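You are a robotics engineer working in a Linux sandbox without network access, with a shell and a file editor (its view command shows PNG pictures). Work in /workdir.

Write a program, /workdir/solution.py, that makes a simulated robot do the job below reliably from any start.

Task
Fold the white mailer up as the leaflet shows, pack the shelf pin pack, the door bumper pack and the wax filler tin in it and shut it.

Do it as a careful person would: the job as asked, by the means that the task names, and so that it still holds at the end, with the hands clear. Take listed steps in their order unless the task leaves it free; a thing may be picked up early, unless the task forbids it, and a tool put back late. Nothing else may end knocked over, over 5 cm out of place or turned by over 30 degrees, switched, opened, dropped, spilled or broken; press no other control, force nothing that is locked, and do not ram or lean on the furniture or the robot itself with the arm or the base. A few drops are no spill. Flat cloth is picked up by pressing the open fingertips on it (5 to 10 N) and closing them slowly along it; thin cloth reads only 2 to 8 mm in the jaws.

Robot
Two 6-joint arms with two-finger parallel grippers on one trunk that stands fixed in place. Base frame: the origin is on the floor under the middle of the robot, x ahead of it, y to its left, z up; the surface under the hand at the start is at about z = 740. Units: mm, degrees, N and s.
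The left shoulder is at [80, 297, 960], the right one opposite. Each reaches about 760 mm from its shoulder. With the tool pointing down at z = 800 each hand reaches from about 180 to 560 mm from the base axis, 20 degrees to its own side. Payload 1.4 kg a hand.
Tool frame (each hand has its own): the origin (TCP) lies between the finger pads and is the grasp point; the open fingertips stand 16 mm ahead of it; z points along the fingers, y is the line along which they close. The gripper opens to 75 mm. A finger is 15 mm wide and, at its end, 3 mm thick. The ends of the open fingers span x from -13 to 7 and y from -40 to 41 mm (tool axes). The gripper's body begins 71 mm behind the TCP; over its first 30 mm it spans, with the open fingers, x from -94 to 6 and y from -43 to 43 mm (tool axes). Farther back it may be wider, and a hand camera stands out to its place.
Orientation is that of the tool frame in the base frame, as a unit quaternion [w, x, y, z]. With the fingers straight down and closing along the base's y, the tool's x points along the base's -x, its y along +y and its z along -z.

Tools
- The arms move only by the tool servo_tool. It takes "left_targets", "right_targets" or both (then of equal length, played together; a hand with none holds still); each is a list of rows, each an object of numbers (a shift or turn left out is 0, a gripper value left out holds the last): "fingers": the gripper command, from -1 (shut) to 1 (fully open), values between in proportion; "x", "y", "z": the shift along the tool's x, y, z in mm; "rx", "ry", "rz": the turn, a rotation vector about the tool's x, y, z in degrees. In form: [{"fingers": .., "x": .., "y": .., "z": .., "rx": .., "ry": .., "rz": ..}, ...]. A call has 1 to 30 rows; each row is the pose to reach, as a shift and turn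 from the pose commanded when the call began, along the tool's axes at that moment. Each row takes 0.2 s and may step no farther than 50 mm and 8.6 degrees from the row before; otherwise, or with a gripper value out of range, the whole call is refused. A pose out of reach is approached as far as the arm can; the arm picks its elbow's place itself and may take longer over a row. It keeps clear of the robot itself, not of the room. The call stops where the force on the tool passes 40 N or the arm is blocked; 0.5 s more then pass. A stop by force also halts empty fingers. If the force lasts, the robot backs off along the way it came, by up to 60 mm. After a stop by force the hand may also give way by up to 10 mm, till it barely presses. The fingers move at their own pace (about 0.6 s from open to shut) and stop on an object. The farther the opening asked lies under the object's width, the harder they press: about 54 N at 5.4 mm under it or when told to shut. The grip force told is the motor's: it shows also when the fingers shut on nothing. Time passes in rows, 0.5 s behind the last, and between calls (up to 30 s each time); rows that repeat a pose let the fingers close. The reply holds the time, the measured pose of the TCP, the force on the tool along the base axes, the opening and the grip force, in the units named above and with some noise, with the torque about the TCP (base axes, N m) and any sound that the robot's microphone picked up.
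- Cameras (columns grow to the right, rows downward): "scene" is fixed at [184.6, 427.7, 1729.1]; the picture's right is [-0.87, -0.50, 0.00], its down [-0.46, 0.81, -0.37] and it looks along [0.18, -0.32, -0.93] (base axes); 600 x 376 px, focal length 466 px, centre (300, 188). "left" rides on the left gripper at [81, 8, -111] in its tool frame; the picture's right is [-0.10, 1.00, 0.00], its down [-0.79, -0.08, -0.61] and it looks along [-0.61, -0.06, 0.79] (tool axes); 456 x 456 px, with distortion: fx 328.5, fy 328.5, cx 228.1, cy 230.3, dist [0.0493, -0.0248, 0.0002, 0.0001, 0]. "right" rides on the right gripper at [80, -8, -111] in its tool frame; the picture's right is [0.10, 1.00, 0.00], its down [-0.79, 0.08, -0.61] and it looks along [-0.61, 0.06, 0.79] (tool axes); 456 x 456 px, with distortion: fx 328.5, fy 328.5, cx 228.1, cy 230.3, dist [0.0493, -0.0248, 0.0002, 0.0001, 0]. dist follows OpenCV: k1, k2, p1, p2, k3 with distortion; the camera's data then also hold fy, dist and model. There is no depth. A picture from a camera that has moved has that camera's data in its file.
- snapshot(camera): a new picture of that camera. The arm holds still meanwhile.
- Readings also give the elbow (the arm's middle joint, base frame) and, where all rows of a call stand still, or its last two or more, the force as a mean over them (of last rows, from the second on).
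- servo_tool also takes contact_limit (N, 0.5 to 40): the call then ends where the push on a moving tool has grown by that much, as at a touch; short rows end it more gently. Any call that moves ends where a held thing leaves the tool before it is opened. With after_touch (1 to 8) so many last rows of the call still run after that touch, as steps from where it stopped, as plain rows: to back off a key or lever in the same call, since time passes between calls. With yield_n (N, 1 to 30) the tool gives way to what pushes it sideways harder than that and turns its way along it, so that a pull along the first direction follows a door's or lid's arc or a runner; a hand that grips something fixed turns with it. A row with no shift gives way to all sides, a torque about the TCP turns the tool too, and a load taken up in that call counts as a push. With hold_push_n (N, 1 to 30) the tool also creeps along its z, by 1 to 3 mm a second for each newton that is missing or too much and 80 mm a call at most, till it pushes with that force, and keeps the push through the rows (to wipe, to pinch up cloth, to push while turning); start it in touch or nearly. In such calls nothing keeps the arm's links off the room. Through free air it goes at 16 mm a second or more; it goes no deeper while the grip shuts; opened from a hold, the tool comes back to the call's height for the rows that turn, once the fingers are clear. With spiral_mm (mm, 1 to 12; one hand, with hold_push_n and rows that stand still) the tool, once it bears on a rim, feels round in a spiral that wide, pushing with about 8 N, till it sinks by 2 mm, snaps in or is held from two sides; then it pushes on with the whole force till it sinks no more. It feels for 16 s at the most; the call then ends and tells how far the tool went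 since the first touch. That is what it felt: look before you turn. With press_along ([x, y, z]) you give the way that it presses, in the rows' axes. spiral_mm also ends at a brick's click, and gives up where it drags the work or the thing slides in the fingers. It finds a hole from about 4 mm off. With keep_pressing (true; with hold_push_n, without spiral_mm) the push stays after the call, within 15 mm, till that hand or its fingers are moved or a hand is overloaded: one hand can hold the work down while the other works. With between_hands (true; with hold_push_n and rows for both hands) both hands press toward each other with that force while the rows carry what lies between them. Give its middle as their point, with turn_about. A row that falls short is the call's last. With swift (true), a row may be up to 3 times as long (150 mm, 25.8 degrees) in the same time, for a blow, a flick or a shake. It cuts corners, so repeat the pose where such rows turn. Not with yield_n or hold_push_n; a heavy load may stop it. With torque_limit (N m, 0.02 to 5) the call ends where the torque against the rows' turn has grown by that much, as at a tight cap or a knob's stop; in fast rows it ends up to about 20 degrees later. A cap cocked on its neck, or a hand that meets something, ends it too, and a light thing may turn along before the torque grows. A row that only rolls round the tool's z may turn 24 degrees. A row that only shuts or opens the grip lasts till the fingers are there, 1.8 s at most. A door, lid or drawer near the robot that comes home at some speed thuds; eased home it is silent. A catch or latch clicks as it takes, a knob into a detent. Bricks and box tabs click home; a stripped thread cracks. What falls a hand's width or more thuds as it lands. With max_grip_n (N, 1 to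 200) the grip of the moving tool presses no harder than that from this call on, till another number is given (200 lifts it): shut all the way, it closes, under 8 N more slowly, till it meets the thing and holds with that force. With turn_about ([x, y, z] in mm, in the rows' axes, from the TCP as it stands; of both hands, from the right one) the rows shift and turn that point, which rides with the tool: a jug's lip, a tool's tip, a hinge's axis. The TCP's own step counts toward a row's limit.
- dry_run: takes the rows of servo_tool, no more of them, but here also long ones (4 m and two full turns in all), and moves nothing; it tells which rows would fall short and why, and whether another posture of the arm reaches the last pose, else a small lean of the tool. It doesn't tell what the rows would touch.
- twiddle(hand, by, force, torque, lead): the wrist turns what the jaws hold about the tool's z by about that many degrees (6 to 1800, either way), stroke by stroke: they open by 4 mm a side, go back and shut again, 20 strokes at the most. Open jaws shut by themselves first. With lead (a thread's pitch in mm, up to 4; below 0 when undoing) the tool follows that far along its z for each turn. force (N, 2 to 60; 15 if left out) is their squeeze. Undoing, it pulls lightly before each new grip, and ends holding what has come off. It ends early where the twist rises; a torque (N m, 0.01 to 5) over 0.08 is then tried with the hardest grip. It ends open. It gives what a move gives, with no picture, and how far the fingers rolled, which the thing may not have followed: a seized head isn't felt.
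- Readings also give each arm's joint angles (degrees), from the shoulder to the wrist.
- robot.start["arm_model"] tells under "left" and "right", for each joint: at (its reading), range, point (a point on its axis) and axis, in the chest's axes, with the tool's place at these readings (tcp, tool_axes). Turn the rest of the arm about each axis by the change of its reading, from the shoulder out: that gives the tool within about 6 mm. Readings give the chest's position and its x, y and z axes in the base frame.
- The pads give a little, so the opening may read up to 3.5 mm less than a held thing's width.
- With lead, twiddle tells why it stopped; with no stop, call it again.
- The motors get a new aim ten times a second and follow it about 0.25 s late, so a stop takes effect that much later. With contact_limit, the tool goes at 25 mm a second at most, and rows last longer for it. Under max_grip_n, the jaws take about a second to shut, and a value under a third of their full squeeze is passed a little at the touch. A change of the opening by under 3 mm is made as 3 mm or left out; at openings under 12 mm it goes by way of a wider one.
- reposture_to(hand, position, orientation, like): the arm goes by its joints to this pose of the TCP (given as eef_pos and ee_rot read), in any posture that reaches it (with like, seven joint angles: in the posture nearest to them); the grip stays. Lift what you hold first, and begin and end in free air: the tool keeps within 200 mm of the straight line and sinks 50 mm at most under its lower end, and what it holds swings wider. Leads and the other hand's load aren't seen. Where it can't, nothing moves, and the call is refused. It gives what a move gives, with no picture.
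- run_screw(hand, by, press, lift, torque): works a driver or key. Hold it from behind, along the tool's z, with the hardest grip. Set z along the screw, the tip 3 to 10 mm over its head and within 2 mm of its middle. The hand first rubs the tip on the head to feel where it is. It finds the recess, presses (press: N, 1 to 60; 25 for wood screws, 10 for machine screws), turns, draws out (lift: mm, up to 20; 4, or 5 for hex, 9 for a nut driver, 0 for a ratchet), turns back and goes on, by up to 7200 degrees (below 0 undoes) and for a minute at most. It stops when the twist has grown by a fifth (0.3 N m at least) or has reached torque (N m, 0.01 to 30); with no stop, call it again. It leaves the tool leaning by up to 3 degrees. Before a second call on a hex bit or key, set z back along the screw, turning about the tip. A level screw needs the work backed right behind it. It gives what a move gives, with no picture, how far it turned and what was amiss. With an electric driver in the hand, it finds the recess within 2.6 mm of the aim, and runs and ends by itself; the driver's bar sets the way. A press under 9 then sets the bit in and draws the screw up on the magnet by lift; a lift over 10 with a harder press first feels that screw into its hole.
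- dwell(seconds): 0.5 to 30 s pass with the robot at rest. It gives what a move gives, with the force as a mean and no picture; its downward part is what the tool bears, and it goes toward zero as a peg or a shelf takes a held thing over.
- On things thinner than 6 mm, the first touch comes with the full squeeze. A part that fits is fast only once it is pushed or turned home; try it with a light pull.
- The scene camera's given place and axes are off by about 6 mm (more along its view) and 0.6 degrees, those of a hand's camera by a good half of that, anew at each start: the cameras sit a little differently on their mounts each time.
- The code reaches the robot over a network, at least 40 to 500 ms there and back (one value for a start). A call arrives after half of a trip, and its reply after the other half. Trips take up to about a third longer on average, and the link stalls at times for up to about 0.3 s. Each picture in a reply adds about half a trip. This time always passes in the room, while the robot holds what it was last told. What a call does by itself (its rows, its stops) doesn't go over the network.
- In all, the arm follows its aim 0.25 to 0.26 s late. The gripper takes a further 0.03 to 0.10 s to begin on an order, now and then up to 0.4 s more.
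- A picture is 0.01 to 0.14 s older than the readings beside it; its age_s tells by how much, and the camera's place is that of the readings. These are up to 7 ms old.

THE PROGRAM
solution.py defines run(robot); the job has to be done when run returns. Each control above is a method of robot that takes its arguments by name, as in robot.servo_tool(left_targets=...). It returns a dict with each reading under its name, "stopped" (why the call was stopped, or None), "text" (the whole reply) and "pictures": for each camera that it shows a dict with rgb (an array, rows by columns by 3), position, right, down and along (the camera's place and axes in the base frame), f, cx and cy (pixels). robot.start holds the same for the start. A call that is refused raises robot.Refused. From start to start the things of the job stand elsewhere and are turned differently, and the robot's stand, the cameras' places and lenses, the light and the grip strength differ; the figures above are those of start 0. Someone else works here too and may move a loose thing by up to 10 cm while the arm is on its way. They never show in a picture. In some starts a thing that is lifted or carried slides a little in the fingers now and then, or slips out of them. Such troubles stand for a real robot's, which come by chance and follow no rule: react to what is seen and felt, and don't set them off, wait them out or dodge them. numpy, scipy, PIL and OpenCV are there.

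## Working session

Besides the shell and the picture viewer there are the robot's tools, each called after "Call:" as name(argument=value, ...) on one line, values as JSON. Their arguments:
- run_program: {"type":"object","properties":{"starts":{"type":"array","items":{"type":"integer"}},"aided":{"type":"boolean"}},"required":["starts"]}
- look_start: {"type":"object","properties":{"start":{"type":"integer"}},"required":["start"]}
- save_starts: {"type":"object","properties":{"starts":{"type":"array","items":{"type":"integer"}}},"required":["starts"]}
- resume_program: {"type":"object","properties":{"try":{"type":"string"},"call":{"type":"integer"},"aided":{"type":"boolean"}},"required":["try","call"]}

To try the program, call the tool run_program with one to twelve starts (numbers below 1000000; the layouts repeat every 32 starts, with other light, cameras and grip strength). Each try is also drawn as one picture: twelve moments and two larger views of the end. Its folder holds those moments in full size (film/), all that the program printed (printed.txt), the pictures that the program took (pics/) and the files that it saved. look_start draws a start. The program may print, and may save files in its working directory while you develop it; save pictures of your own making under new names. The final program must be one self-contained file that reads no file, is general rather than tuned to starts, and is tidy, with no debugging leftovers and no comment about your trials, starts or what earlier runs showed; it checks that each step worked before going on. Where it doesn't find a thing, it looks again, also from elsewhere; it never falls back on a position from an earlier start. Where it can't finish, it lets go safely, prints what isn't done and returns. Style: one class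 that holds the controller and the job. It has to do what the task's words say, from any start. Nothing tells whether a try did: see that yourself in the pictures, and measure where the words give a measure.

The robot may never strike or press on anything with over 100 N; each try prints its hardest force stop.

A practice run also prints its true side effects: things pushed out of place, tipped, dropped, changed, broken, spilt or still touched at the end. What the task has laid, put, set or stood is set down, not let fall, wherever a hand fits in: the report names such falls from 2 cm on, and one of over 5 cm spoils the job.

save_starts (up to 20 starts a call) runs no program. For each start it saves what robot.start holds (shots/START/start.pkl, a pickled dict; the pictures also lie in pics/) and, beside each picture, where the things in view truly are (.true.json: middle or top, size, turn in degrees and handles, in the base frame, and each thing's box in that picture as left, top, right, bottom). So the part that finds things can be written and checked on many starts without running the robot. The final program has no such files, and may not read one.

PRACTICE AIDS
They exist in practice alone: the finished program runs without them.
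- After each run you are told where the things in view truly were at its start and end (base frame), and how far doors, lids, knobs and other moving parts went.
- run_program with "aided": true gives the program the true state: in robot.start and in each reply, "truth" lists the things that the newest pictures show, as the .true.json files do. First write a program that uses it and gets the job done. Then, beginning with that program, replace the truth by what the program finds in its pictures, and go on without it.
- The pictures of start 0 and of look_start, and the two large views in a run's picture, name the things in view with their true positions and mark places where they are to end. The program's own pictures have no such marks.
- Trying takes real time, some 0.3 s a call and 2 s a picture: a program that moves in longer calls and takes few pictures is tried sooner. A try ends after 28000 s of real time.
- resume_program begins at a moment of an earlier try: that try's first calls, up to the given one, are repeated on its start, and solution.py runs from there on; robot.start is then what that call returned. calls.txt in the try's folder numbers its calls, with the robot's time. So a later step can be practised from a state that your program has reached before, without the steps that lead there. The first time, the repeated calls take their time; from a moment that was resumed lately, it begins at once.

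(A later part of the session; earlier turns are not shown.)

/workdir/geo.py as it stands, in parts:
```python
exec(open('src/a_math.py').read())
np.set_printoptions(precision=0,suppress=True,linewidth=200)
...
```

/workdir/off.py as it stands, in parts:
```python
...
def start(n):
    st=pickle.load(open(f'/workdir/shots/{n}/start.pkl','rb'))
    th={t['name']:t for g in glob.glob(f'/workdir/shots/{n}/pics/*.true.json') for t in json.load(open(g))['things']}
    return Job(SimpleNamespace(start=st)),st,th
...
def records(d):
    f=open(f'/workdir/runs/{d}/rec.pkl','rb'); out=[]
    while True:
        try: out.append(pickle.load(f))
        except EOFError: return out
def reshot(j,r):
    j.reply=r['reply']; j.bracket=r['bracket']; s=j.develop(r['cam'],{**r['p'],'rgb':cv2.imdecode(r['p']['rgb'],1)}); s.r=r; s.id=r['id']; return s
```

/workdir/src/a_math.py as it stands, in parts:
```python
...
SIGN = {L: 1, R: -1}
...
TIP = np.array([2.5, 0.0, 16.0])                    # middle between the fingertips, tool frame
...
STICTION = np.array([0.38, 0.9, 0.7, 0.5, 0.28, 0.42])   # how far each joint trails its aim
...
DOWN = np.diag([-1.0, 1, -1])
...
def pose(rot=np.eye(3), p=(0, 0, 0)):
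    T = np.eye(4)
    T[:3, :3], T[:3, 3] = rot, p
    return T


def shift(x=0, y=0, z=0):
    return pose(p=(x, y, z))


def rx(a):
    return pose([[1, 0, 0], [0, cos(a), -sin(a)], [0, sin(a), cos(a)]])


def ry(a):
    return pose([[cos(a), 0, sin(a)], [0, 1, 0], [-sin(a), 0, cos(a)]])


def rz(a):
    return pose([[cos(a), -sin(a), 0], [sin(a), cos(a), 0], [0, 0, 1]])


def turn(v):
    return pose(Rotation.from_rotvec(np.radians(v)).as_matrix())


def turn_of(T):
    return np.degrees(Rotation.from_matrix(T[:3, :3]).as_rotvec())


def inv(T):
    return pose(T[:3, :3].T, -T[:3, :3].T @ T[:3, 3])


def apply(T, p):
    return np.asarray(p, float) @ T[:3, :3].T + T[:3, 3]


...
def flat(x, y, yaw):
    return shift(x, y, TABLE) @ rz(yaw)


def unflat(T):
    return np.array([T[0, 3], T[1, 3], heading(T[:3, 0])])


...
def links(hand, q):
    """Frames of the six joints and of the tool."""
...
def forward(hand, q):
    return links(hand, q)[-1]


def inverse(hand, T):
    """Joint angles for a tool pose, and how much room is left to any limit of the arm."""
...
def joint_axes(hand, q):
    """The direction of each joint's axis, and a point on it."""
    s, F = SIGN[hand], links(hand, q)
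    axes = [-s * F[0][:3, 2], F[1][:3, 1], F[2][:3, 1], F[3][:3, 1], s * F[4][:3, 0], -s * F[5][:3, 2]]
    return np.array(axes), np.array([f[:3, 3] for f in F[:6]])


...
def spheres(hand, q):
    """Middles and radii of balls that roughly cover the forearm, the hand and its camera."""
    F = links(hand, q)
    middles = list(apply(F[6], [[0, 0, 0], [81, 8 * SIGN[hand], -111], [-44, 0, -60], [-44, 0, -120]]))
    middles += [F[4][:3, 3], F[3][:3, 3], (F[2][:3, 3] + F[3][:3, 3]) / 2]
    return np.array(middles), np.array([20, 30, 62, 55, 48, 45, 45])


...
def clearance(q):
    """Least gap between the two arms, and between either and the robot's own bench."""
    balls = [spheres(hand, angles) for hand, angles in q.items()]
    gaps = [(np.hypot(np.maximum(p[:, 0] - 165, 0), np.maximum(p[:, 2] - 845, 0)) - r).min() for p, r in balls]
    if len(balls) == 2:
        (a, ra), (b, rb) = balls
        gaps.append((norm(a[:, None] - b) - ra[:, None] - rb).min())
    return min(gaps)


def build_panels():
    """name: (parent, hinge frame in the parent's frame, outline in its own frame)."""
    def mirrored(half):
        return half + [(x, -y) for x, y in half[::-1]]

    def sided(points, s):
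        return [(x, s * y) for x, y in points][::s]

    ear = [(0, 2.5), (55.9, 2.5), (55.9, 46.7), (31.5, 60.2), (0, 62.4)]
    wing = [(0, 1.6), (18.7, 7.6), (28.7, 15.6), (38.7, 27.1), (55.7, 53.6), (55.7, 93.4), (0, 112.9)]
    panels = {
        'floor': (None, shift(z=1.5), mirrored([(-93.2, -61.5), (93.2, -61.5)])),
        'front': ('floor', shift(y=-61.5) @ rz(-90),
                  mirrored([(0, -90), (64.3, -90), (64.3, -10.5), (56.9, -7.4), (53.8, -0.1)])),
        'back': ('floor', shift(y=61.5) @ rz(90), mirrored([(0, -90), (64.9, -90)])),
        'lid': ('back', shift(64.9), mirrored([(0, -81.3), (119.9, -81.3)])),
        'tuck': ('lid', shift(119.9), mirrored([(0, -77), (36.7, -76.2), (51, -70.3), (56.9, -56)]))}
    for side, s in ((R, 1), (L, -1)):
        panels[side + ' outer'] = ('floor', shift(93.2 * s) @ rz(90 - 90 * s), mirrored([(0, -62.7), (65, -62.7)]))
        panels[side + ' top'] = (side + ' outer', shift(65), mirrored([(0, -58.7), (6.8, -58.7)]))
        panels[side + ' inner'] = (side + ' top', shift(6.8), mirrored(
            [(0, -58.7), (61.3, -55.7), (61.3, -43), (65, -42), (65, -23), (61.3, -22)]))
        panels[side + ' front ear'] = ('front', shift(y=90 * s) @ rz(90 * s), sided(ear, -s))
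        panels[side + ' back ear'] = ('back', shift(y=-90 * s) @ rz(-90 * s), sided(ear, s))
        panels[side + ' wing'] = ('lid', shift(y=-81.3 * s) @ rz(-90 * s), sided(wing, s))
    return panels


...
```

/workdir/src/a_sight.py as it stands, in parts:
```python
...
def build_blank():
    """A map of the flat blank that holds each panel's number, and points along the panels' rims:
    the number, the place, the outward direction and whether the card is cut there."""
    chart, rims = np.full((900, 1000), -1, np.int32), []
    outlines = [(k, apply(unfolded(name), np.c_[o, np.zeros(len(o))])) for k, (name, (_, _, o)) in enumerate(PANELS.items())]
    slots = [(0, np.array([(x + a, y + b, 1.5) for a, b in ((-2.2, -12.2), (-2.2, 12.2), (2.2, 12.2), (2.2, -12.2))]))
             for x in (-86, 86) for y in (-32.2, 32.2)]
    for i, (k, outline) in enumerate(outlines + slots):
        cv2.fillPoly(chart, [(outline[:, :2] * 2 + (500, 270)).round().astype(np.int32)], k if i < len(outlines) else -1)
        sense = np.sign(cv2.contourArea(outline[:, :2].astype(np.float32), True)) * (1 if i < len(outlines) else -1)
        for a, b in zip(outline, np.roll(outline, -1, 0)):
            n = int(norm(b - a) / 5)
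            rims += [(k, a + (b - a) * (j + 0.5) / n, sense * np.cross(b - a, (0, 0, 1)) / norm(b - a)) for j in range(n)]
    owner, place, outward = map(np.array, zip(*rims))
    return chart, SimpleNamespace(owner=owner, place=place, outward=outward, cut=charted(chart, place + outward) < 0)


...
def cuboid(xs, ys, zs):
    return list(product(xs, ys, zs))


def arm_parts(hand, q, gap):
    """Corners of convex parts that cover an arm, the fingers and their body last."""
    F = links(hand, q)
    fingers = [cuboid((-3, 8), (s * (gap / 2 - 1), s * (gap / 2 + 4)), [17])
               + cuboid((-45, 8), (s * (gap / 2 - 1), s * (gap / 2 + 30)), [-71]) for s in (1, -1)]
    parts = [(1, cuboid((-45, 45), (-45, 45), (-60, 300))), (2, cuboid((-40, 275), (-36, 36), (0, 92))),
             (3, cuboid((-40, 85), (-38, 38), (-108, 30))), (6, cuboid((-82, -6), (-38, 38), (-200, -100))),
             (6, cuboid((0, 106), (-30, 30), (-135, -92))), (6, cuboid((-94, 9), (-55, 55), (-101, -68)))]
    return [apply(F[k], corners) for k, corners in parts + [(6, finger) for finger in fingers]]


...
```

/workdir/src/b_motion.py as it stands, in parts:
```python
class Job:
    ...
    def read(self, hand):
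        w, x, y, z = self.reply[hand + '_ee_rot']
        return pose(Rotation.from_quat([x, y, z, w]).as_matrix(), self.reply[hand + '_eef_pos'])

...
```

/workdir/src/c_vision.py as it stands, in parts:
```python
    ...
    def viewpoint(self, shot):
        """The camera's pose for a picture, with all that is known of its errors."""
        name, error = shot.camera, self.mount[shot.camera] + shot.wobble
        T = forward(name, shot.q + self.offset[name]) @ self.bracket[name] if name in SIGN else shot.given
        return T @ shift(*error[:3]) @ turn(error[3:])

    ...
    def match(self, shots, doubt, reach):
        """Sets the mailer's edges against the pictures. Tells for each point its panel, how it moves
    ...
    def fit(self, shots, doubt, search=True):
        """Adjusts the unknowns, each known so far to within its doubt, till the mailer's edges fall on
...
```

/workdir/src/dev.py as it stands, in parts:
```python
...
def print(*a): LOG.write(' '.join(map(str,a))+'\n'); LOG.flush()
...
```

```bash
cd /workdir && python3 - <<'E'
s=open('src/a_math.py').read()
s=s.replace("ear = [(0, 2.5), (55.9, 2.5),","ear = [(0, 2.6), (55.9, 3.4),")
s=s.replace("""mirrored(
            [(0, -58.7), (61.3, -55.7), (61.3, -43), (65, -42), (65, -23), (61.3, -22)]))""","mirrored([(0, -58.6), (61.5, -55.7)]))")
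s=s.replace("(55.7, 53.6), (55.7, 93.4), (0, 112.9)]","(55.5, 52.8), (55.5, 92.8), (0, 112.6)]")
s=s.replace("(64.3, -10.5), (56.9, -7.4), (53.8, -0.1)]","(64.3, -11.2), (56.4, -7.9), (53.1, -0.1)]")
s=s.replace('''    """Least gap between the two arms, and between either and the robot's own bench."""
    balls = [spheres(hand, angles) for hand, angles in q.items()]
    gaps = [(np.hypot(np.maximum(p[:, 0] - 165, 0), np.maximum(p[:, 2] - 845, 0)) - r).min() for p, r in balls]
''','''    """Least gap between the two arms, and between either and the robot's own bench or shoulders."""
    balls = [spheres(hand, angles) for hand, angles in q.items()]
    gaps = [(np.hypot(np.maximum(p[:, 0] - 165, 0), np.maximum(p[:, 2] - 845, 0)) - r).min() for p, r in balls]
    gaps += [(np.hypot(p[:4, 0] - 60, abs(p[:4, 1]) - 300) - r[:4] - 55).min() for p, r in balls]
''')
open('src/a_math.py','w').write(s)
s=open('src/a_sight.py').read()
s=s.replace("(6, cuboid((-94, 9), (-55, 55), (-101, -68)))","(6, cuboid((-94, 9), (-55, 55), (-101, -62)))")
s=s.replace("((-2.2, -12.2), (-2.2, 12.2), (2.2, 12.2), (2.2, -12.2))","((-2.1, -12.2), (-2.1, 12.2), (2.1, 12.2), (2.1, -12.2))").replace("for x in (-86, 86)","for x in (-85.9, 85.9)")
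open('src/a_sight.py','w').write(s)
E
cat > t18.py <<'E'
from off import *
import off
W=(.7,.7,.7,.12,.12,.12)
def anchor(j,s):
    B,s.wobble=j.box,np.zeros(6); C=j.viewpoint(s)
    j.fit([s],{'box':(11,11,4),('wobble',0):(3,3,6,1.5,1.5,1.5)}); r=j.fit([s],{'box':(3,3,1),('wobble',0):(6,6,9,3,3,3)},False)
    D=inv(C)@B@inv(j.box)@j.viewpoint(s); s.wobble=np.r_[D[:3,3],turn_of(D)]; j.box=B; return r
def calib(n,use=lambda i,s:True):
    j,st,th=start(n); rec=records(f'050_start{n}'); shots=[reshot(j,r) for r in rec]
    j.box=rec[1]['box']; j.fit([shots[1]],{'box':(4,4,2),('wobble',0):(2,2,4,.1,.1,.1)})
    hs={h:[s for s in shots if s.camera==h] for h in SIGN}
    for h in SIGN:
        for s in hs[h]: anchor(j,s)
    tr=[s for h in SIGN for s in hs[h][:-2]]+[shots[1]]
    d={'box':(30,30,5),('mount','scene'):(6,6,9,.6,.6,.6),**{('offset',h):(1.5,1.5,1.5,2,2,4) for h in SIGN},**{('mount',h):(3,3,3,.35,.35,.35) for h in SIGN},**{('wobble',i):W for i in range(len(tr))}}
    t0=time.time(); r=j.fit(tr,d,False); j.t=time.time()-t0
    return j,th,hs,r
def tiperr(j,s):
    s.wobble=np.zeros(6); C=j.viewpoint(s); T=forward(s.camera,s.q+j.offset[s.camera]); B=j.box
    j.fit([s],{'box':(2,2,.6),('wobble',0):(1,1,2,.5,.5,.5)}); j.fit([s],{'box':(1,1,.3),('wobble',0):(4,4,4,1,1,1)},False)
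    D=B@inv(j.box)@j.viewpoint(s)@inv(C); j.box=B; p=apply(T,TIP); return apply(D,p)-p,turn_of(D)
if __name__=='__main__':
  for n in (18,0,7,8,20,29):
    j,th,hs,r=calib(n); m=th['white mailer']
    print('==',n,unflat(j.box)-[*m['centre'][:2],m['yaw']],f'{r.met.mean():.2f} {j.t:.1f}s','scene',j.mount['scene'])
    for h in SIGN:
        print(' ',h[0],j.offset[h],r.left['offset',h],j.mount[h]); print('     ',*[tiperr(j,s)[0] for s in hs[h]])
E
python3 t18.py
```

```text
== 18 [ 4.  -3.1 -0.3] 0.98 0.2s scene [ 5.7 -3.2 25.2 -0.2  0.6  0.1]
  l [-0.4 -0.2  0.8 -1.4 -1.   5.1] [0.1 0.2 0.3 0.2 0.1 0.4] [ 0.7  0.6  3.   0.1 -0.1 -0.1]
      [-1.6 -1.2 -0.8] [-0.5  2.9 -0.8] [-1.1 -1.  -1.9] [ 1.6 -1.5 -0.7] [1.  2.4 0.4] [ 0.  -1.2  0.9] [-0.2 -0.7  0.5] [ 1.1 -1.9  1.1] [ 1.5  4.2 -0.9]
  r [-0.2 -0.3  0.7 -1.1 -0.5 -2.7] [0.1 0.2 0.3 0.2 0.1 0.4] [-1.3  3.1 -0.4  0.2 -0.1 -0. ]
      [-0.3  1.4  0.1] [-1.   0.3  0.4] [-0.7  0.1  0.9] [ 0.9 -1.   0.1] [ 0.1 -0.2 -2.8] [-1.   2.   1.6] [ 1.1 -1.1  0.5] [ 1.6 -3.1 -0.5] [-0.7 -0.5 -0. ]
== 0 [-0.3 -4.9 -0.9] 0.97 0.2s scene [ 3.6 -3.4 13.   0.9 -0.2  0.6]
  l [ 0.5 -0.8  1.6 -1.9 -1.6 -0.8] [0.2 0.2 0.2 0.2 0.1 0.4] [ 2.3  6.  -3.9 -0.2 -0.1 -0.1]
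      [-2.7  0.3 -1. ] [ 0.4  2.2 -0.2] [-0.6 -1.6 -0.9] [ 1.7 -0.4 -0.4] [1.  2.8 0.3] [-1.2 -1.2  0.3] [ 0.4 -0.6  0.2] [ 2.1 -1.5  0.2] [ 1.4  3.  -0.6]
  r [-2.3  0.3  1.5  2.5 -3.1  0.9] [0.1 0.2 0.3 0.2 0.1 0.4] [-1.3 -1.1  0.4  0.5  0.   0.1]
      [-1.9  0.3 -0. ] [-1.3  0.7  0. ] [ 0.8 -0.7  2.9] [ 1.7 -0.6 -0.9] [-1.  -0.6 -3.5] [0.  1.  2.8] [ 1.4 -1.4 -1. ] [ 1.5 -2.9 -2. ] [-0.1 -0.5 -0.1]
== 7 [-18.8  -0.2  -0.1] 0.98 0.2s scene [-0.1  3.6 -1.5 -1.   0.2  0. ]
  l [-0.1 -0.   0.8  3.4 -0.9 -1.6] [0.2 0.2 0.3 0.2 0.1 0.4] [-1.7  1.1  3.8  0.3  0.4  0.3]
      [-0.6  1.  -1.2] [1.5 0.3 1.2] [-1.7 -3.   1.2] [ 1.2  1.1 -1.1] [ 0.3  0.4 -2.2] [-3.5 -1.8  0.1] [ 2.3  1.1 -0.1] [0.8 0.3 1.3] [-4.2  0.2  0.3]
  r [ 1.2  0.3  0.1  3.   2.4 -0.7] [0.1 0.2 0.4 0.2 0.1 0.4] [ 1.4 -5.4 -0.8 -0.2  0.2  0.1]
      [-0.4  0.   0.1] [ 0.9 -0.1 -0.1] [ 0.4  0.4 -1.4] [-0.8  1.2 -0.3] [ 1.2  0.6 -0.2] [ 0.  -1.1 -0.3] [-1.3  0.5  0.8] [ 0.1 -1.6  0.3] [ 2.3 -3.1  0.7]
== 8 [11.8 -8.  -1.1] 0.98 0.2s scene [-8.4 -1.1 18.1 -0.  -0.3  0.4]
  l [ 0.1 -0.   0.  -3.5 -1.5 -1.5] [0.1 0.2 0.3 0.2 0.1 0.4] [ 0.4  0.2  5.5 -0.1  0.1  0.1]
      [ 0.4 -0.5  0. ] [-0.5  0.9  1.3] [-0.6  1.4 -2. ] [-0.  -0.1  0.6] [ 0.4 -2.  -0.5] [-0.4  1.4 -0.6] [ 0.3 -0.7  1.2] [-1.6 -0.5  1.8] [-0.1  3.4 -0.5]
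  r [-0.7  0.2  0.2 -2.3  0.5 -0.9] [0.1 0.2 0.3 0.2 0.1 0.4] [-1.1 -1.9  4.5 -0.3 -0.2 -0.1]
      [0.6 0.3 0.4] [ 0.8 -1.1 -0.6] [-0.3  0.7 -0.3] [-0.2  1.1  0.9] [ 0.5 -0.5 -1.3] [-0.9 -1.4 -0.7] [-0.4  0.5  1.4] [ 0.8 -1.   1.2] [ 1.4 -3.   0.2]
== 20 [ 4.6 -1.  -0.6] 0.98 0.2s scene [-1.8 -1.2 18.6 -0.4 -0.2  0.3]
  l [ 0.4 -0.5  1.3 -2.5  0.5  0.5] [0.1 0.2 0.2 0.2 0.1 0.4] [-0.4  3.4  1.   0.2  0.4  0.3]
      [-2.6 -0.3 -1.1] [ 0.6  1.7 -0.6] [-1.4 -0.9 -1.1] [ 1.2 -1.4  0. ] [ 1.9  1.4 -0.7] [-1.  -1.1  0.5] [-0.2 -0.9  0.1] [ 0.9 -2.5  1.5] [ 3.2  2.2 -1.4]
  r [-0.1 -0.1  0.3 -1.  -0.1 -1. ] [0.1 0.2 0.3 0.2 0.1 0.4] [ 0.4 -3.1 -3.   0.2 -0.1 -0.1]
      [-0.2  0.3  0.2] [-0.2  0.7 -0.1] [-0.4  0.1  0.3] [ 1.3 -1.  -0.7] [ 0.7  1.1 -1.4] [-1.5  1.7  0.6] [ 1.9 -0.7 -0.5] [-0.6 -0.6  0.2]
== 29 [-1.2 -3.3 -0.3] 0.97 0.2s scene [-5.6  1.4  9.4 -0.4  0.1  0.6]
  l [-0.1 -0.2  0.6 -0.4 -0.9  1.5] [0.2 0.2 0.3 0.2 0.1 0.4] [ 0.8  4.8  8.8 -0.2  0.1  0.1]
      [-1.4  2.2 -0.3] [0.8 1.9 0.1] [-0.2 -2.9 -0.7] [1.8 1.5 0.1] [-0.8  0.  -0.1] [-1.4 -2.2 -0.5] [ 0.2  1.1 -0.5] [ 3.  -0.8  0.3] [-1.1  2.2 -0.6]
  r [-1.3  0.   1.   1.1 -1.2  2.5] [0.1 0.2 0.5 0.3 0.1 0.4] [-0.6 -1.   3.2 -0.2  0.3  0.3]
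      [0.5 0.3 0.7] [ 0.1 -1.2 -1.9] [0.8 1.9 1.7] [-0.2  0.1 -0.1] [-0.7 -1.1 -3. ] [-0.6  0.1  1.9] [ 0.8 -1.6  0.9] [ 0.6 -1.8 -0.3] [ 1.4 -3.6 -0.8]
```

```bash
cd /workdir && cat > t19.py <<'E'
from off import *
from t18 import anchor
out={}
for n in (18,0,7,8,20,29):
    j,st,th=start(n); rec=records(f'050_start{n}'); shots=[reshot(j,r) for r in rec]; m=th['white mailer']
    far=[np.array(t['centre'][:2]) for k,t in th.items() if k.startswith('white mailer ') and 'now' in t]
    j.box=flat(*m['centre'][:2],m['yaw']); out[n]=dict(B=j.box,views=[])
    for s in shots[2:-1]:
        anchor(j,s); d={('wobble',0):np.array([60,60,60,20,20,20.])}; j.fit([s],d,False)
        o,J,of,cl=j.match([s],d,6); k=(abs(of[:,0])<2)&(cl[:,0]>.1); h=s.camera
        T=forward(h,s.q); C=j.viewpoint(s); D=inv(T)@C@inv(j.bracket[h])
        out[n]['views'].append(dict(h=h,q=s.q,C=C,H=J[k].T@J[k],M=j.bracket[h],sent=inverse(h,s.r['sent'][h])[0]))
        if n in(7,8): print(n,h[0],s.q.round().astype(int),'tool',D[:3,3],turn_of(D),'base',T[:3,:3]@D[:3,3],T[:3,:3]@turn_of(D))
pickle.dump(out,open('v/cal.pkl','wb'))
print(st['arm_model']['left'])
E
python3 t19.py
```

```text
7 l [ 21 -16 109  75  90   0] tool [-0.5  5.   7. ] [0.4 4.3 1.3] base [ 3.6  4.  -6.7] [ 1.4  4.1 -1.3]
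7 l [20 28 92 61 90 74] tool [-7.6  1.2  2.4] [-4.2  2.3  1.5] base [ 3.6  6.9 -2.3] [ 0.6  4.7 -1.5]
7 l [ 18  41  66  74 120  45] tool [-2.8  1.   2.9] [-2.5  4.   3.6] base [ 2.4  3.3 -1.2] [ 0.7  5.8 -0.8]
7 l [ 21 -15 151  15  90   0] tool [ 2.8  5.9 10.7] [-0.   4.6  1.3] base [  4.8   4.5 -10.6] [ 2.2  4.1 -1.1]
7 l [  2  32  79  76  62 -48] tool [-4.2  0.6  2.7] [ 2.5  1.6 -0.4] base [ 3.  -3.7 -1.5] [-0.5  2.8 -0.9]
7 l [  1  47  59  73  90 -75] tool [-4.5 -3.8  5.1] [3.9 0.4 1.3] base [-2.4 -5.4 -5.1] [-0.6  3.8 -1.4]
7 l [ 24  25 105  51  90 -17] tool [0.  7.2 2.1] [1.8 3.9 1.2] base [ 4.6  5.5 -2.2] [ 1.2  4.1 -1.2]
7 l [17 46 86 48 90 42] tool [-7.  13.4  2.9] [11.5  6.8  4.6] base [ 0.4 15.1 -2.8] [-13.3   1.1  -4.5]
7 l [  8  56  65  45  91 -26] tool [ 3.  -1.5  5.5] [2.2 3.9 1.6] base [-1.8  0.3 -6.2] [ 0.8  4.5 -1.5]
7 r [39 23 72 67 90  0] tool [  4.3 -10.4   6.1] [ 1.7  3.1 -1.9] base [ 4.9 -9.5 -7.1] [-3.7  1.   1.3]
7 r [ 57  51  54  63  91 -75] tool [18.4  0.2  4.8] [-2.9  2.7 -1.8] base [ 12.9 -12.8  -5.4] [-4.2  0.   1.3]
7 r [ 40  49  57  62  56 -43] tool [13.  -7.5  3.3] [-1.   4.  -0.1] base [  4.8  -9.1 -11.5] [-3.7  0.7  1.6]
7 r [ 39  28 106  11  90   0] tool [ 8.  -7.9 10. ] [ 1.3  3.2 -2.1] base [  4.4  -6.6 -12.7] [-3.8  1.1  0.9]
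7 r [ 74  42  67  59 124  43] tool [ -0.8 -13.9  11. ] [ 2.9 -0.  -3.8] base [ 12.1 -12.1  -4.8] [-4.3 -1.3  1.5]
7 r [55 46 65 51 89 75] tool [-6.4 -8.7  9. ] [ 3.8 -1.6 -2.1] base [  4.6  -7.6 -10.8] [-4.4 -0.6  1.3]
7 r [37 53 58 50 89 18] tool [ 3.4 -6.4  6.5] [ 2.7  2.4 -2. ] base [ 0.7 -5.7 -7.9] [-3.8  1.1  1.3]
7 r [ 45  66  47  50  92 -44] tool [13.8 -5.2  5.1] [-0.9  3.7 -1.8] base [  6.4 -12.7  -6.3] [-4.   0.7  1.1]
7 r [48 59 61 33 88 27] tool [  3.  -14.    7.3] [ 3.2  2.  -1.7] base [  5.1 -10.7 -10.9] [-4.1  0.2  0.7]
8 l [ 22  -5 100  72  90   0] tool [-5.7 -5.9  2.8] [ 1.2 -3.9  0.6] base [ 3.5 -7.8 -1.5] [-2.5 -3.2 -0.8]
8 l [24 36 77 66 90 74] tool [-0.2 -0.7  1.6] [3.8 0.1 0.3] base [ 0.7 -0.3 -1.6] [-2.5 -2.8 -0.3]
8 l [ 59  47  57  70 122  43] tool [-0.  -9.7  2. ] [ 2.3 -1.  -1.2] base [-0.4 -8.7 -4.7] [-2.8 -0.5 -0.3]
8 l [ 22  -9 150   3  91   0] tool [-8.  -5.  -3.1] [ 0.9 -3.8  0.9] base [ 2.4 -6.4  7.2] [-1.6 -3.5 -1.3]
8 l [  5  32  81  69  60 -48] tool [-5.5  0.3  5.3] [-2.  -3.6  2.6] base [ 3.3 -6.3 -2.8] [-1.7 -4.5 -0.3]
8 l [ 43  43  68  57  91 -75] tool [-11.8   1.9   2.3] [-3.3 -1.5  0.3] base [ -3.5 -11.6  -1.4] [-2.8 -2.2 -0.5]
8 l [ 24  35  89  56  90 -17] tool [-7.3 -4.2  4.5] [-0.1 -3.8  0.7] base [ 2.7 -8.  -4.5] [-2.5 -2.9 -0.7]
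8 l [21 55 68 57 90 43] tool [-0.8 -2.1  2.5] [ 3.4 -1.9  0.6] base [ 1.5 -1.7 -2.5] [-2.5 -3.  -0.6]
8 l [ 40  58  63  39  91 -26] tool [-7.4 -1.2  1.4] [-0.8 -3.5  0.4] base [ 1.9 -7.3  0.7] [-2.7 -2.3 -0.8]
8 r [35 15 82 65 90  0] tool [-7.1  0.1  5.8] [ 0.5 -2.4 -1.1] base [ 7.   4.9 -3.4] [ 0.7 -2.5  0.9]
8 r [ 53  47  60  60  91 -75] tool [-6.2 -5.4  5.9] [ 2.1 -0.4 -0.9] base [ 1.2  9.  -4.4] [ 1.5 -1.6  0.9]
8 r [ 35  50  54  64  56 -42] tool [-5.4 -3.1  8.9] [ 1.6 -0.9 -2.4] base [ 2.6  9.2 -5.3] [ 1.  -2.7  0.9]
8 r [ 34  21 116   8  90   0] tool [-6.5  1.4  3.6] [ 0.4 -2.4 -1.3] base [5.3 5.3 0.8] [ 0.4 -2.6  0.8]
8 r [ 68  52  49  73 122  43] tool [-2.1  5.6  4.8] [-0.5 -1.9 -0.1] base [ 2.5  5.3 -4.9] [ 0.9 -1.5  0.9]
8 r [49 47 64 51 89 75] tool [1.2 0.8 6. ] [-1.2 -1.4 -1.3] base [ 0.3  2.7 -5.5] [ 0.3 -2.1  0.9]
8 r [32 53 57 58 90 18] tool [-4.6  2.2  5.3] [ 0.  -2.4 -1.2] base [ 4.8  3.8 -4.2] [ 0.4 -2.4  1. ]
8 r [ 41  64  50  54  91 -44] tool [-6.6 -3.2  4.8] [ 1.9 -1.3 -1. ] base [ 4.5  6.8 -3.4] [ 0.9 -2.1  0.9]
8 r [43 65 48 46 89 26] tool [-4.  -0.3  5.7] [-0.1 -2.4 -1.1] base [ 5.1  2.2 -4.1] [ 0.5 -2.5  0.6]
{'at': [7.69, 10.6, 0.0, 99.31, 69.9, 89.86, 7.67], 'range': [[-148.0, 173.0], [-88.0, 118.0], [0.0, 0.0], [2.0, 175.0], [-88.0, 88.0], [2.0, 178.0], [-118.0, 118.0]], 'point': [[60.0, 300.0, -40.9], [79.8, 297.3, 0.0], [79.8, 297.3, 0.0], [127.9, 290.8, 259.5], [376.5, 257.2, 232.5], [415.9, 251.9, 158.6], [376.8, 257.1, 123.2]], 'axis': [[0.0, 0.0, -1.0], [0.1339, 0.991, 0.0], [0.0, 0.0, 0.0], [0.1339, 0.991, 0.0], [0.1339, 0.991, 0.0], [0.991, -0.1339, 0.0033], [-0.0029, 0.0029, 1.0]], 'slides': [False, False, False, False, False, False, False], 'tcp': [333.2, 256.8, -8.0], 'tool_axes': [[-1.0, 0.0005, -0.0029], [0.0005, 1.0, -0.0029], [0.0029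, -0.0029, -1.0]]}
```

```bash
cd /workdir && cat > t20.py <<'E'
from off import *
D=pickle.load(open('v/cal.pkl','rb'))
def grav(h,q):
    F=links(h,q); ax,pv=joint_axes(h,q)
    ms=[(1,apply(F[1],(0,0,150)),1.4),(2,apply(F[2],(120,0,50)),1.0),(3,apply(F[3],(20,0,-50)),.5),(4,apply(F[4],(0,0,-20)),.4),(5,apply(F[6],(-35,0,-90)),.7)]
    return np.array([sum(m*9.81e-3*np.cross(p-pv[k],(0,0,-1))@ax[k] for i,p,m in ms if i>=k) for k in range(6)])
for n in D:
    for v in D[n]['views']:
        v['d']=np.clip((v['sent']-v['q'])/STICTION*1.5,-1,1); v['g']=grav(v['h'],v['q'])
        S=np.linalg.inv(v['H']/3)+np.diag([.3**2]*3+[.05**2]*3); v['W']=np.linalg.cholesky(np.linalg.inv(S)).T
def model(v,P,G,kind):
    h=v['h']; q=v['q']+P['off']+G['back']*v['d']+G['sag']*(v['g']-[0,7,4.5,.4,0,0])
    T=forward(h,q)
    if 'rot' in kind: T[:3,:3]=forward(h,q+P['rot'])[:3,:3]
    return shift(*P['base'])@T@shift(*P['tool'])@v['M']@shift(*P['mount'][:3])@turn(P['mount'][3:])
def run(kind,show=False):
    e=1e-3; per=dict(off=[1.5,1.5,1.5,2,2,4],mount=[2.5]*3+[.35]*3,base=[10 if 'base' in kind else e]*3,rot=[e,e,e,3,3,3] if 'rot' in kind else [e]*6,tool=[e]*3)
    glob_=dict(back=[.4 if 'back' in kind else e]*6,sag=np.array([e,.2,.2,1,1,1])*(1 if 'sag' in kind else e))
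    sig=np.hstack([*glob_.values()]+[np.hstack([[.35,.35,.3]]+[*per.values()]*2) for n in D])
    def unpack(x):
        i=0
        def take(k):
            nonlocal i; i+=k; return x[i-k:i]
        G={k:take(len(v)) for k,v in glob_.items()}; return G,{n:(take(3),{h:{k:take(len(v)) for k,v in per.items()} for h in SIGN}) for n in D}
    def errs(x):
        G,P=unpack(x)
        for n in D:
            B=flat(*(unflat(D[n]['B'])+P[n][0]))@inv(D[n]['B'])
            for v in D[n]['views']:
                E=inv(B@v['C'])@model(v,P[n][1][v['h']],G,kind); yield v,np.r_[E[:3,3],turn_of(E)]
    def res(x):
        r=np.array([v['W']@E for v,E in errs(x)]); r/=np.sqrt(1+(r**2).sum(1,keepdims=True)/200); return np.r_[r.ravel(),x/sig]
    x=np.zeros(len(sig))
    for it in range(4):
        r=res(x); J=np.zeros((len(r),len(x))); ng=12; m=(len(x)-ng)//len(D); rows=np.repeat([i for i,n in enumerate(D) for v in D[n]['views']],6)
        for k in range(ng+m):
            dx=np.zeros(len(x)); idx=[k] if k<ng else [k+m*i for i in range(len(D))]; dx[idx]=sig[idx]*1e-3; d=(res(x+dx)-r)[:len(rows)]
            for i,c in enumerate(idx): J[:len(rows),c]=d/dx[c]*(1 if k<ng else rows==i)
        J[len(rows):]=np.diag(1/sig); x-=np.linalg.lstsq(J*sig,r,rcond=None)[0]*sig
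    r=res(x); G,P=unpack(x); print(kind,'chi2/dof %.2f prior %.0f'%((r[:len(rows)]**2).mean(),(r[len(rows):]**2).sum()),'back',G['back'].round(2).tolist(),'sag',G['sag'].round(2).tolist())
    if show:
        for n in D:
            for h in SIGN: print('  ',n,h[0],P[n][0] if h==L else '',*[f'{k}{v}' for k,v in P[n][1][h].items() if abs(v).max()>.05])
if __name__=='__main__':
    for k in ('','base','rot','back sag'): run(k)
    run('base back sag',True); run('rot back sag',True)
E
time python3 t20.py
```

```text
 chi2/dof 17.70 prior 521 back [-0.0, 0.0, -0.0, 0.0, -0.0, -0.0] sag [-0.0, 0.0, 0.0, -0.0, 0.0, 0.0]
base chi2/dof 26.40 prior 507 back [-0.0, 0.0, -0.0, 0.0, -0.0, 0.0] sag [-0.0, 0.0, -0.0, -0.0, 0.0, 0.0]
rot chi2/dof 18.69 prior 419 back [-0.0, -0.0, 0.0, -0.0, -0.0, 0.0] sag [0.0, 0.0, 0.0, -0.0, 0.0, 0.0]
back sag chi2/dof 19.35 prior 466 back [-0.22, 0.0, 0.03, -0.01, -0.06, -0.0] sag [0.0, 0.04, 0.08, -0.14, 0.85, 1.38]
base back sag chi2/dof 25.76 prior 151 back [0.36, -0.16, -0.28, 0.22, 0.06, 0.0] sag [0.0, 0.1, -0.24, 0.87, 0.29, 0.9]
   18 l [-0.  0. -0.] off[-0.4  0.  -0.1  0.6 -0.7  1. ] mount[-0.6  3.3  3.4 -0.3  0.   0.1] base[ 2.5 -2.   4. ]
   18 r  off[-0.2 -1.2  1.7  0.3  0.5  4.9] mount[ 0.8 -1.6 -0.5  0.3  0.1  0.1] base[ 2.   1.1 -0.9]
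   0 l [-0.  0. -0.] off[-0.5 -1.4  2.4 -0.1 -1.6 -0.2] mount[ 1.9  8.4 -6.6 -0.3  0.5  0.3] base[ 8.7 -1.8 -8.9]
   0 r  off[-0.9  0.6  0.1  2.  -2.   0.6] mount[-1.  -1.   1.1 -0.2 -0.1 -0. ] base[ 2.4 -3.3  1.5]
   7 l [-0.  0. -0.] off[ 0.  -2.   2.   2.2 -0.2 -0.8] mount[-3.   1.2  0.9  0.4  0.4  0.5] base[16.2 -0.9 -7.5]
   7 r  off[ 1.  -2.3 -1.  -0.9 -3.1  2.2] mount[ 0.  -0.8  0.  -0.3  0.1  0.1] base[-1.2 -2.7  2.3]
   8 l [-0.  0. -0.] off[-0.7  0.2  1.7  4.9  3.   0.1] mount[-0.7  0.5  1.1 -0.   0.   0.1] base[ 13.  -11.1  15.6]
   8 r  off[ 0.1 -1.2  2.1 -1.9 -0.1 -0.7] mount[-2.1 -3.8  2.  -0.5 -0.2 -0.1] base[-1.   1.1 -0.7]
   20 l [-0. -0.  0.] off[-0.2 -1.4  1.7 -0.8  0.2  0. ] mount[-1.1 -0.   1.  -0.   0.2  0.3] base[ 0.5 -5.2 -1.2]
   20 r  off[-1.   0.9 -1.2  3.2  0.6  3.6] mount[-1.4  6.7  7.  -0.8  0.1  0.2] base[2.5 6.9 5.1]
   29 l [-0. -0.  0.] off[-0.2 -1.5  1.5  0.4 -1.3  1.9] mount[-2.6  5.6  8.7 -0.1  0.2  0.3] base[ 6.3  5.2 -5.8]
   29 r  off[ 0.7 -1.1 -0.4 -0.   2.3 -1.2] mount[ 0.1  1.4  1.1 -0.2 -0.  -0.1] base[-4.1 -0.   6.3]
rot back sag chi2/dof 23.35 prior 356 back [-0.16, 0.0, 0.05, 0.08, -0.05, 0.08] sag [0.0, 0.03, 0.18, -0.06, 0.28, 0.94]
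   18 l [-0.   0.  -0.1] off[-0.3 -0.  -0.4 -0.3 -1.1  4.3] mount[-1.4  2.3  2.4 -0.2 -0.1 -0. ] rot[-0.   0.   0.   0.2 -1.1  0.9]
   18 r  off[-1.  -0.7  1.4  0.1  0.3 10.7] mount[ 2.7 -3.  -1.7  0.5  0.3  0.2] rot[0.  0.  0.  1.9 2.4 3.5]
   0 l [-1.4 -1.2 -0.5] off[ 0.4  0.6  0.5 -1.6 -1.  -0.5] mount[ 1.8  6.7 -6.1 -0.1 -0.  -0.1] rot[-0.   0.   0.   0.9  0.4  0.5]
   0 r  off[-2.4 -0.1  1.7  1.6 -3.9 -0.7] mount[-0.3 -2.5  0.3  0.3 -0.   0. ] rot[0.  0.  0.  1.1 0.5 1.3]
   7 l [-1.9 -0.2 -0.1] off[-0.5  0.3  0.5  0.2 -0.4  0.9] mount[0.2 5.7 2.7 0.3 0.4 0.3] rot[-0.   0.   0.   3.1 -0.4 -2.7]
   7 r  off[ 0.3 -0.7 -0.4  0.4  3.7  0.6] mount[  1.3 -11.3   3.4  -0.5   0.5   0.3] rot[ 0.   0.   0.   1.9 -1.4 -0.7]
   8 l [ 0.6 -0.3 -0.4] off[-0.5 -0.7  0.8  0.5 -1.7  0.1] mount[1.8 5.6 2.1 0.2 0.4 0.3] rot[-0.  -0.  -0.  -0.7  1.9 -0.5]
   8 r  off[ 0.  -0.5  0.4 -0.5 -0.6 -0.4] mount[-1.3 -2.7  1.3 -0.7 -0.1 -0. ] rot[ 0.  -0.  -0.   0.2  0.3  0.2]
   20 l [ 0.4  0.1 -0.5] off[ 0.2  0.   0.5 -0.8 -0.2  1.3] mount[1.  2.4 0.4 0.2 0.3 0.3] rot[-0.  -0.  -0.  -1.3  0.7 -0.8]
   20 r  off[-0.8  0.3 -1.9  1.3 -0.5  2.6] mount[-1.4  4.7  6.4 -0.8 -0.1  0. ] rot[0.  0.  0.  3.4 1.  2. ]
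   29 l [-0.6 -0.2  0.6] off[-1.   1.5 -0.7 -0.3 -1.1  7.6] mount[-3.4 12.9 22.3 -0.7  0.3  0.4] rot[-0.  -0.  -0.  -0.5 -2.1 -1.9]
   29 r  off[ 3.1 -3.1 -1.9  0.2 -0.8 -7.2] mount[-0.6 -0.5  0.6 -0.2  0.1  0. ] rot[ 0.  -0.  -0.  -3.   7.3 -3.3]
real	0m33.808s
user	0m36.083s
sys	0m0.108s
```

```bash
cd /workdir && python3 - <<'E'
s=open('t20.py').read()
s=s.replace("r/=np.sqrt(1+(r**2).sum(1,keepdims=True)/200); return","r*=wt; return").replace("    x=np.zeros(len(sig))\n    for it in range(4):\n","    x=np.zeros(len(sig)); wt=np.ones((sum(len(D[n]['views']) for n in D),1))\n    for it in range(5):\n        if it>1: r=res(x)[:6*len(wt)].reshape(-1,6)/wt; wt=1/np.sqrt(1+(r**2).sum(1,keepdims=True)/100)\n")
open('t20.py','w').write(s)
E
time python3 t20.py
```

```text
 chi2/dof 4.56 prior 432 back [-0.0, 0.0, -0.0, -0.0, -0.0, -0.0] sag [-0.0, 0.0, 0.0, -0.0, 0.0, 0.0]
base chi2/dof 3.44 prior 120 back [-0.0, 0.0, -0.0, -0.0, -0.0, -0.0] sag [0.0, 0.0, -0.0, -0.0, 0.0, 0.0]
rot chi2/dof 3.82 prior 275 back [-0.0, -0.0, 0.0, -0.0, -0.0, -0.0] sag [-0.0, 0.0, 0.0, -0.0, 0.0, 0.0]
back sag chi2/dof 3.77 prior 476 back [-0.2, -0.03, -0.0, -0.02, -0.07, -0.04] sag [0.0, 0.03, 0.08, 0.05, 0.76, 1.72]
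base back sag chi2/dof 2.39 prior 124 back [-0.18, -0.04, -0.05, -0.05, -0.07, -0.04] sag [0.0, 0.06, -0.05, 0.14, 0.63, 2.6]
   18 l [ 0. -0. -0.] off[-0.7 -0.9  1.1 -0.8 -1.2  5. ] mount[ 0.3  0.   1.9  0.   0.  -0.1] base[-0.9  0.8 -3.1]
   18 r  off[-0.1 -0.9  1.5 -1.5 -0.7 -2.9] mount[-1.4  1.   0.5  0.2 -0.   0. ] base[-0.8  2.4  3. ]
   0 l [-0. -0. -0.] off[-0.2 -1.5  1.6 -1.  -1.7 -0.7] mount[ 1.9  6.2 -5.6 -0.3  0.1 -0. ] base[ 3.   1.2 -5.1]
   0 r  off[-1.5 -0.4  2.1  2.3 -3.4  0.9] mount[-0.2 -1.1 -0.7  0.4 -0.1 -0.1] base[11.1  0.3 -1.5]
   7 l [-0.   0.  -0.1] off[-0.8 -0.9  0.9  4.5 -0.7 -2.1] mount[-1.4  4.4 -0.   0.3  0.2  0.2] base[21.2 -4.8 -9. ]
   7 r  off[ 0.7 -0.4  0.8  3.   2.4 -1.1] mount[ 0.9 -5.  -0.8 -0.3  0.2  0.1] base[16.9  3.9 -1.1]
   8 l [ 0.   0.  -0.1] off[-0.9 -0.5  0.4 -3.3 -1.6 -1.5] mount[ 0.5 -0.   4.4 -0.3  0.1  0.1] base[-13.   -1.   -0.7]
   8 r  off[ 0.3 -0.4  0.6 -2.1  0.4 -0.9] mount[-1.  -2.3  3.8 -0.5 -0.3 -0.2] base[-3.1  0.4 -0.5]
   20 l [ 0.  0. -0.] off[-0.3 -1.1  1.2 -1.6  0.3  0.5] mount[-0.7  2.8  0.1  0.1  0.5  0.4] base[-3.3 -3.1 -3.7]
   20 r  off[ 0.1 -0.9  1.1 -0.9 -0.1 -1.3] mount[-0.2 -2.5 -5.2  0.   0.   0. ] base[ 0.8  3.1 -3.3]
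   29 l [-0. -0. -0.] off[-0.2 -0.7  0.2  0.8 -1.   1.7] mount[-0.6  5.6  7.3 -0.3  0.2  0.2] base[ 3.8  3.8 -6.3]
   29 r  off[-0.9 -0.1  0.8  1.1 -1.4  2.5] mount[ 0.  -0.5  2.4 -0.4  0.2  0.2] base[ 5.7  0.  -0.3]
rot back sag chi2/dof 3.03 prior 273 back [-0.2, -0.06, 0.02, -0.0, -0.09, -0.04] sag [0.0, 0.03, 0.17, 0.01, 0.61, 2.0]
   18 l [-0.5 -0.2 -0. ] off[-0.6  0.7 -0.5  0.8 -0.9  4.5] mount[ 0.3  0.7  1.5  0.1 -0.1 -0.1] rot[-0.  -0.  -0.  -1.9 -0.1  0.7]
   18 r  off[-0.1 -0.5  0.6 -0.9 -1.5 -2.9] mount[-1.4  2.2 -0.7  0.2  0.   0.1] rot[ 0.  -0.  -0.  -0.1  1.   0.1]
   0 l [-1.9 -1.2 -0.6] off[ 0.3  0.2  0.3 -0.3 -0.7 -0.6] mount[ 1.4  5.7 -4.5 -0.2  0.1  0.1] rot[-0.  -0.  -0.  -1.4 -1.   0.1]
   0 r  off[-2.5  0.3  0.8  2.4 -4.5 -0.4] mount[-0.1 -3.4  0.6  0.3  0.1  0.1] rot[0.  0.  0.  0.7 1.3 0.7]
   7 l [-2.8 -0.7 -0.3] off[-0.4  0.2  0.4  0.5 -0.3  0.6] mount[0.2 4.7 3.4 0.3 0.4 0.3] rot[-0.   0.   0.   3.1 -0.5 -2.6]
   7 r  off[-0.  -0.1  0.1  1.   2.9 -0.6] mount[ 0.2 -6.6  2.9 -0.3  0.2  0.1] rot[ 0.   0.   0.   2.1 -0.7 -0.9]
   8 l [ 1.4 -0.7 -0.3] off[ 0.1  0.   0.4 -1.4 -1.7 -0.9] mount[ 1.7  3.9  2.3 -0.   0.1  0. ] rot[-0.  -0.  -0.  -2.9  0.3  0.1]
   8 r  off[ 0.1  0.2 -0.2 -1.4 -0.7 -0.9] mount[-1.1 -1.   3.2 -0.4 -0.2 -0.1] rot[ 0.  -0.  -0.  -0.8  1.2 -0. ]
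   20 l [ 0.5 -0.1 -0.4] off[ 0.1  0.3  0.1 -0.4 -0.3  1.2] mount[0.8 2.2 1.  0.2 0.4 0.3] rot[-0.  -0.  -0.  -1.7  0.9 -0.7]
   20 r  off[-0.   0.2 -0.1 -0.5 -0.8 -1.2] mount[-0.1 -3.4 -4.3 -0.   0.1  0.1] rot[-0.  -0.  -0.  -0.3  0.8  0.1]
   29 l [-1.6 -0.9 -0.3] off[-0.   0.4 -0.4  0.6  0.2  1.9] mount[ 0.1  4.4  8.7 -0.3  0.3  0.2] rot[-0.  -0.  -0.  -0.6 -1.2 -0.4]
   29 r  off[-1.5  0.3  0.1  1.3 -2.9  1.6] mount[ 0.1 -1.   3.1 -0.4  0.3  0.2] rot[0.  0.  0.  0.1 1.5 0.7]
real	0m42.697s
user	0m45.588s
sys	0m0.093s
```

```bash
cd /workdir && python3 - <<'E'
s=open('t20.py').read()
s=s.replace("""    T=forward(h,q)
""","""    q=q+P['gain']*(v['q']-[20,40,70,60,90,0])/50+G['gain']*(v['q']-[20,40,70,60,90,0])/50
    s=SIGN[h]; l=P['len']+G['len']; w=P['skew']+G['skew']
    T=shift(60,300*s,960)@turn([*P['tilt'],0])@rz(-s*q[0])@shift(20+l[0],s*l[1])@rx(s*w[0])@ry(q[1])@shift(z=264+l[2])@rx(s*w[1])@ry(q[2]-90)@shift(245+l[3],0,60)@rz(s*w[2])@rx(s*w[3])@ry(q[3]-90)@shift(z=-74+l[4])@rz(s*w[4])@rx(s*(q[4]-90))@shift(l[5],s*l[6])@ry(w[5])@rz(s*q[5])@pose(DOWN)@shift(44,0,166.3)
""")
s=s.replace("tool=[e]*3)","tool=[e]*3,gain=[.5 if 'Pgain' in kind else e]*6,len=[1.5 if 'Plen' in kind else e]*7,skew=[.5 if 'Pskew' in kind else e]*6,tilt=[.5 if 'tilt' in kind else e]*2)")
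s=s.replace("*(1 if 'sag' in kind else e))","*(1 if 'sag' in kind else e),gain=[.5 if 'Ggain' in kind else e]*6,len=[3 if 'Glen' in kind else e]*7,skew=[.5 if 'Gskew' in kind else e]*6)")
s=s.replace("ng=12","ng=31").replace("range(5)","range(4)").replace("if it>1","if it>0")
s=s.replace("'back',G['back'].round(2).tolist(),'sag',G['sag'].round(2).tolist())","*[f'{k}{v.round(2).tolist()}' for k,v in G.items() if abs(v).max()>.01])")
s=s[:s.index("if __name__")]+"""if __name__=='__main__':
    for k in sys.argv[1:]: run('base back sag '+k,'!' in k)
"""
open('t20.py','w').write(s)
E
(python3 t20.py Pgain Plen Pskew tilt > /tmp/a.txt &  python3 t20.py Ggain Glen Gskew 'Pgain Plen Pskew tilt!' >/tmp/b.txt; wait; cat /tmp/a.txt /tmp/b.txt)
```

```text
base back sag Pgain chi2/dof 1.54 prior 152 back[-0.14, -0.06, -0.01, -0.07, -0.06, -0.05] sag[0.0, -0.0, -0.16, 0.58, 0.43, -0.74]
base back sag Plen chi2/dof 1.28 prior 255 back[-0.15, -0.05, -0.01, -0.05, -0.08, -0.04] sag[-0.0, 0.05, -0.09, 0.24, 0.33, 1.48]
base back sag Pskew chi2/dof 1.72 prior 145 back[-0.19, -0.03, -0.04, -0.06, 0.01, -0.04] sag[-0.0, 0.04, -0.05, 0.13, 0.95, 1.85]
base back sag tilt chi2/dof 1.31 prior 172 back[-0.16, -0.04, -0.04, -0.06, -0.08, -0.05] sag[0.0, 0.05, 0.04, 0.21, 1.27, 1.68]
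base back sag Ggain chi2/dof 1.80 prior 128 back[-0.14, -0.06, -0.02, -0.06, -0.07, -0.05] sag[0.0, 0.02, -0.22, 0.46, 0.04, -0.09] gain[-0.37, -0.22, -0.63, -0.28, -0.23, 0.0]
base back sag Glen chi2/dof 1.58 prior 140 back[-0.15, -0.05, -0.01, -0.05, -0.08, -0.04] sag[0.0, 0.05, -0.12, 0.28, 0.31, 1.33] len[-1.96, -0.54, -2.49, -3.13, -0.32, -0.82, -1.76]
base back sag Gskew chi2/dof 2.18 prior 122 back[-0.19, -0.03, -0.04, -0.05, -0.04, -0.05] sag[-0.0, 0.06, -0.05, 0.15, 0.75, 2.13] skew[0.42, 0.09, -0.01, -0.11, 0.34, 0.0]
base back sag Pgain Plen Pskew tilt! chi2/dof 0.56 prior 168 back[-0.14, -0.06, -0.01, -0.08, -0.05, -0.07] sag[-0.0, 0.01, -0.1, 0.61, 0.81, 0.55]
   18 l [-0. -0. -0.] off[-0.9 -0.3  1.2 -0.7 -1.4  5.3] mount[ 0.9  0.8  1.8  0.1 -0.1 -0.2] base[ 0.5  0.9 -2.9] gain[-0.2  0.2 -0.3  0.  -0.2  0. ] len[-0.9 -0.6 -0.5 -0.8 -1.1 -0.9 -1.1] skew[ 0.2  0.1 -0.1 -0.1 -0.3 -0.3] tilt[ 0.2 -0.6]
   18 r  off[ 0.   0.2  1.  -1.3 -1.1 -2.5] mount[-1.3  3.1 -1.8  0.1 -0.1 -0. ] base[0.7 1.2 1.5] gain[-0.2 -0.  -0.2  0.2 -0.1  0. ] len[ 0.   0.6 -0.9 -0.2 -0.4 -0.6 -1.1] skew[ 0.4  0.2 -0.1 -0.3  0.   0. ] tilt[-0.1 -0.6]
   0 l [-0.   0.  -0.1] off[-0.2 -0.5  1.4 -0.4 -2.1 -0.6] mount[ 1.6  4.7 -2.4 -0.1  0.1  0. ] base[ 1.4  1.2 -3.7] gain[-0.1  0.2 -0.3 -0.2 -0.5  0. ] len[-0.6 -0.   0.5 -0.7  0.4  0.3 -0.3] skew[-0.1  0.3  0.   0.2  0.1 -0.5] tilt[ 0.1 -0.8]
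   0 r  off[-0.9  0.9 -0.2  3.4 -4.1  1.7] mount[-1.2 -0.2 -2.1  0.2 -0.1 -0. ] base[12.5 -2.3 -2.4] gain[-0.2 -0.1 -0.9  0.3  0.   0.1] len[ 0.1 -0.6 -0.4 -0.9 -0.  -0.8 -0.3] skew[-0.  -0.2 -0.2  0.3 -0.1 -0.1] tilt[-0.9 -0.7]
   7 l [-0.   0.  -0.1] off[-0.6 -0.8  0.9  4.6 -0.8 -2.2] mount[-2.   3.4  0.2  0.3  0.3  0.3] base[23.5 -5.  -8.8] gain[-0.1 -0.2 -0.6 -0.4  0.1 -0. ] len[-0.6 -0.1 -1.1 -1.4  1.1 -1.7  1.8] skew[ 0.2  0.2  0.1 -0.2  0.1 -0.1] tilt[-0.3  0.1]
   7 r  off[ 0.9  0.7  0.2  3.   2.1 -1. ] mount[ 0.7 -4.  -1.5 -0.2  0.1  0.1] base[17.1  4.1 -0.7] gain[-0.2 -0.1 -0.2  0.2  0.  -0. ] len[-0.4  0.3 -1.4  0.   0.1 -0.8  0.7] skew[ 0.2 -0.1 -0.   0.  -0.  -0. ] tilt[ 0.2 -0.4]
   8 l [ 0.   0.  -0.1] off[-0.5  0.2  0.7 -3.6 -1.7 -1.1] mount[ 1.4  2.8  2.8 -0.1  0.1 -0. ] base[-11.9  -2.2  -1.1] gain[-0.3 -0.  -0.3  0.1  0.   0.1] len[-0.3  0.1 -1.3 -0.5  0.  -1.3  1.5] skew[ 0.1 -0.   0.1 -0.1 -0.2 -0.1] tilt[ 0.2 -0.6]
   8 r  off[ 0.5  0.4  0.6 -2.5  0.4 -0.9] mount[-1.7 -0.1  2.2 -0.3 -0.2 -0.1] base[-2.6  0.6 -0.6] gain[-0.4 -0.1 -0.4  0.1  0.2  0. ] len[-0.2 -0.4 -1.2  0.   0.  -0.4  0.1] skew[-0.1 -0.1  0.  -0.  -0.  -0.1] tilt[-0.1 -0.6]
   20 l [ 0.  0. -0.] off[-0.4 -0.6  1.4 -1.2  0.   0.3] mount[0.5 2.8 0.6 0.2 0.3 0.2] base[-3.7 -3.6 -5.5] gain[-0.1  0.  -0.6 -0.3 -0.1  0. ] len[-0.4 -0.9 -0.2 -0.8  0.2 -0.4 -1.3] skew[-0.2  0.2 -0.   0.2  0.3 -0.2] tilt[ 0.1 -0.6]
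   20 r  off[ 0.3  0.4  0.3 -0.5 -0.3 -1.1] mount[ 0.1 -2.7 -5.1 -0.1  0.   0. ] base[ 0.2  1.  -1.9] gain[-0.2 -0.  -0.2  0.1 -0.1  0.1] len[-0.3  0.5 -0.4 -0.3  0.  -0.4 -0.3] skew[ 0.2 -0.  -0.  -0.1  0.  -0.2] tilt[ 0.1 -0.5]
   29 l [-0. -0. -0.] off[-0.1 -0.1  0.2  0.8 -1.   1.7] mount[-0.7  6.2  6.8 -0.2  0.2  0.2] base[ 3.3  4.  -5.3] gain[-0.5  0.1 -0.3 -0.  -0.   0. ] len[-0.1  0.5 -0.7 -0.5 -1.1 -0.6  0.9] skew[-0.1 -0.   0.2  0.   0.2 -0.1] tilt[ 0.1 -0.4]
   29 r  off[-0.5  0.8  0.8  0.9 -1.7  3.1] mount[-0.9  0.7  1.6 -0.3  0.2  0.2] base[6.8 0.7 0.5] gain[-0.1  0.  -0.2  0.2 -0.2  0. ] len[-0.5 -0.4 -1.  -0.3 -0.2 -0.   0.9] skew[-0.1 -0.4 -0.1  0.2 -0.1 -0.1] tilt[-0.2 -0.9]
```

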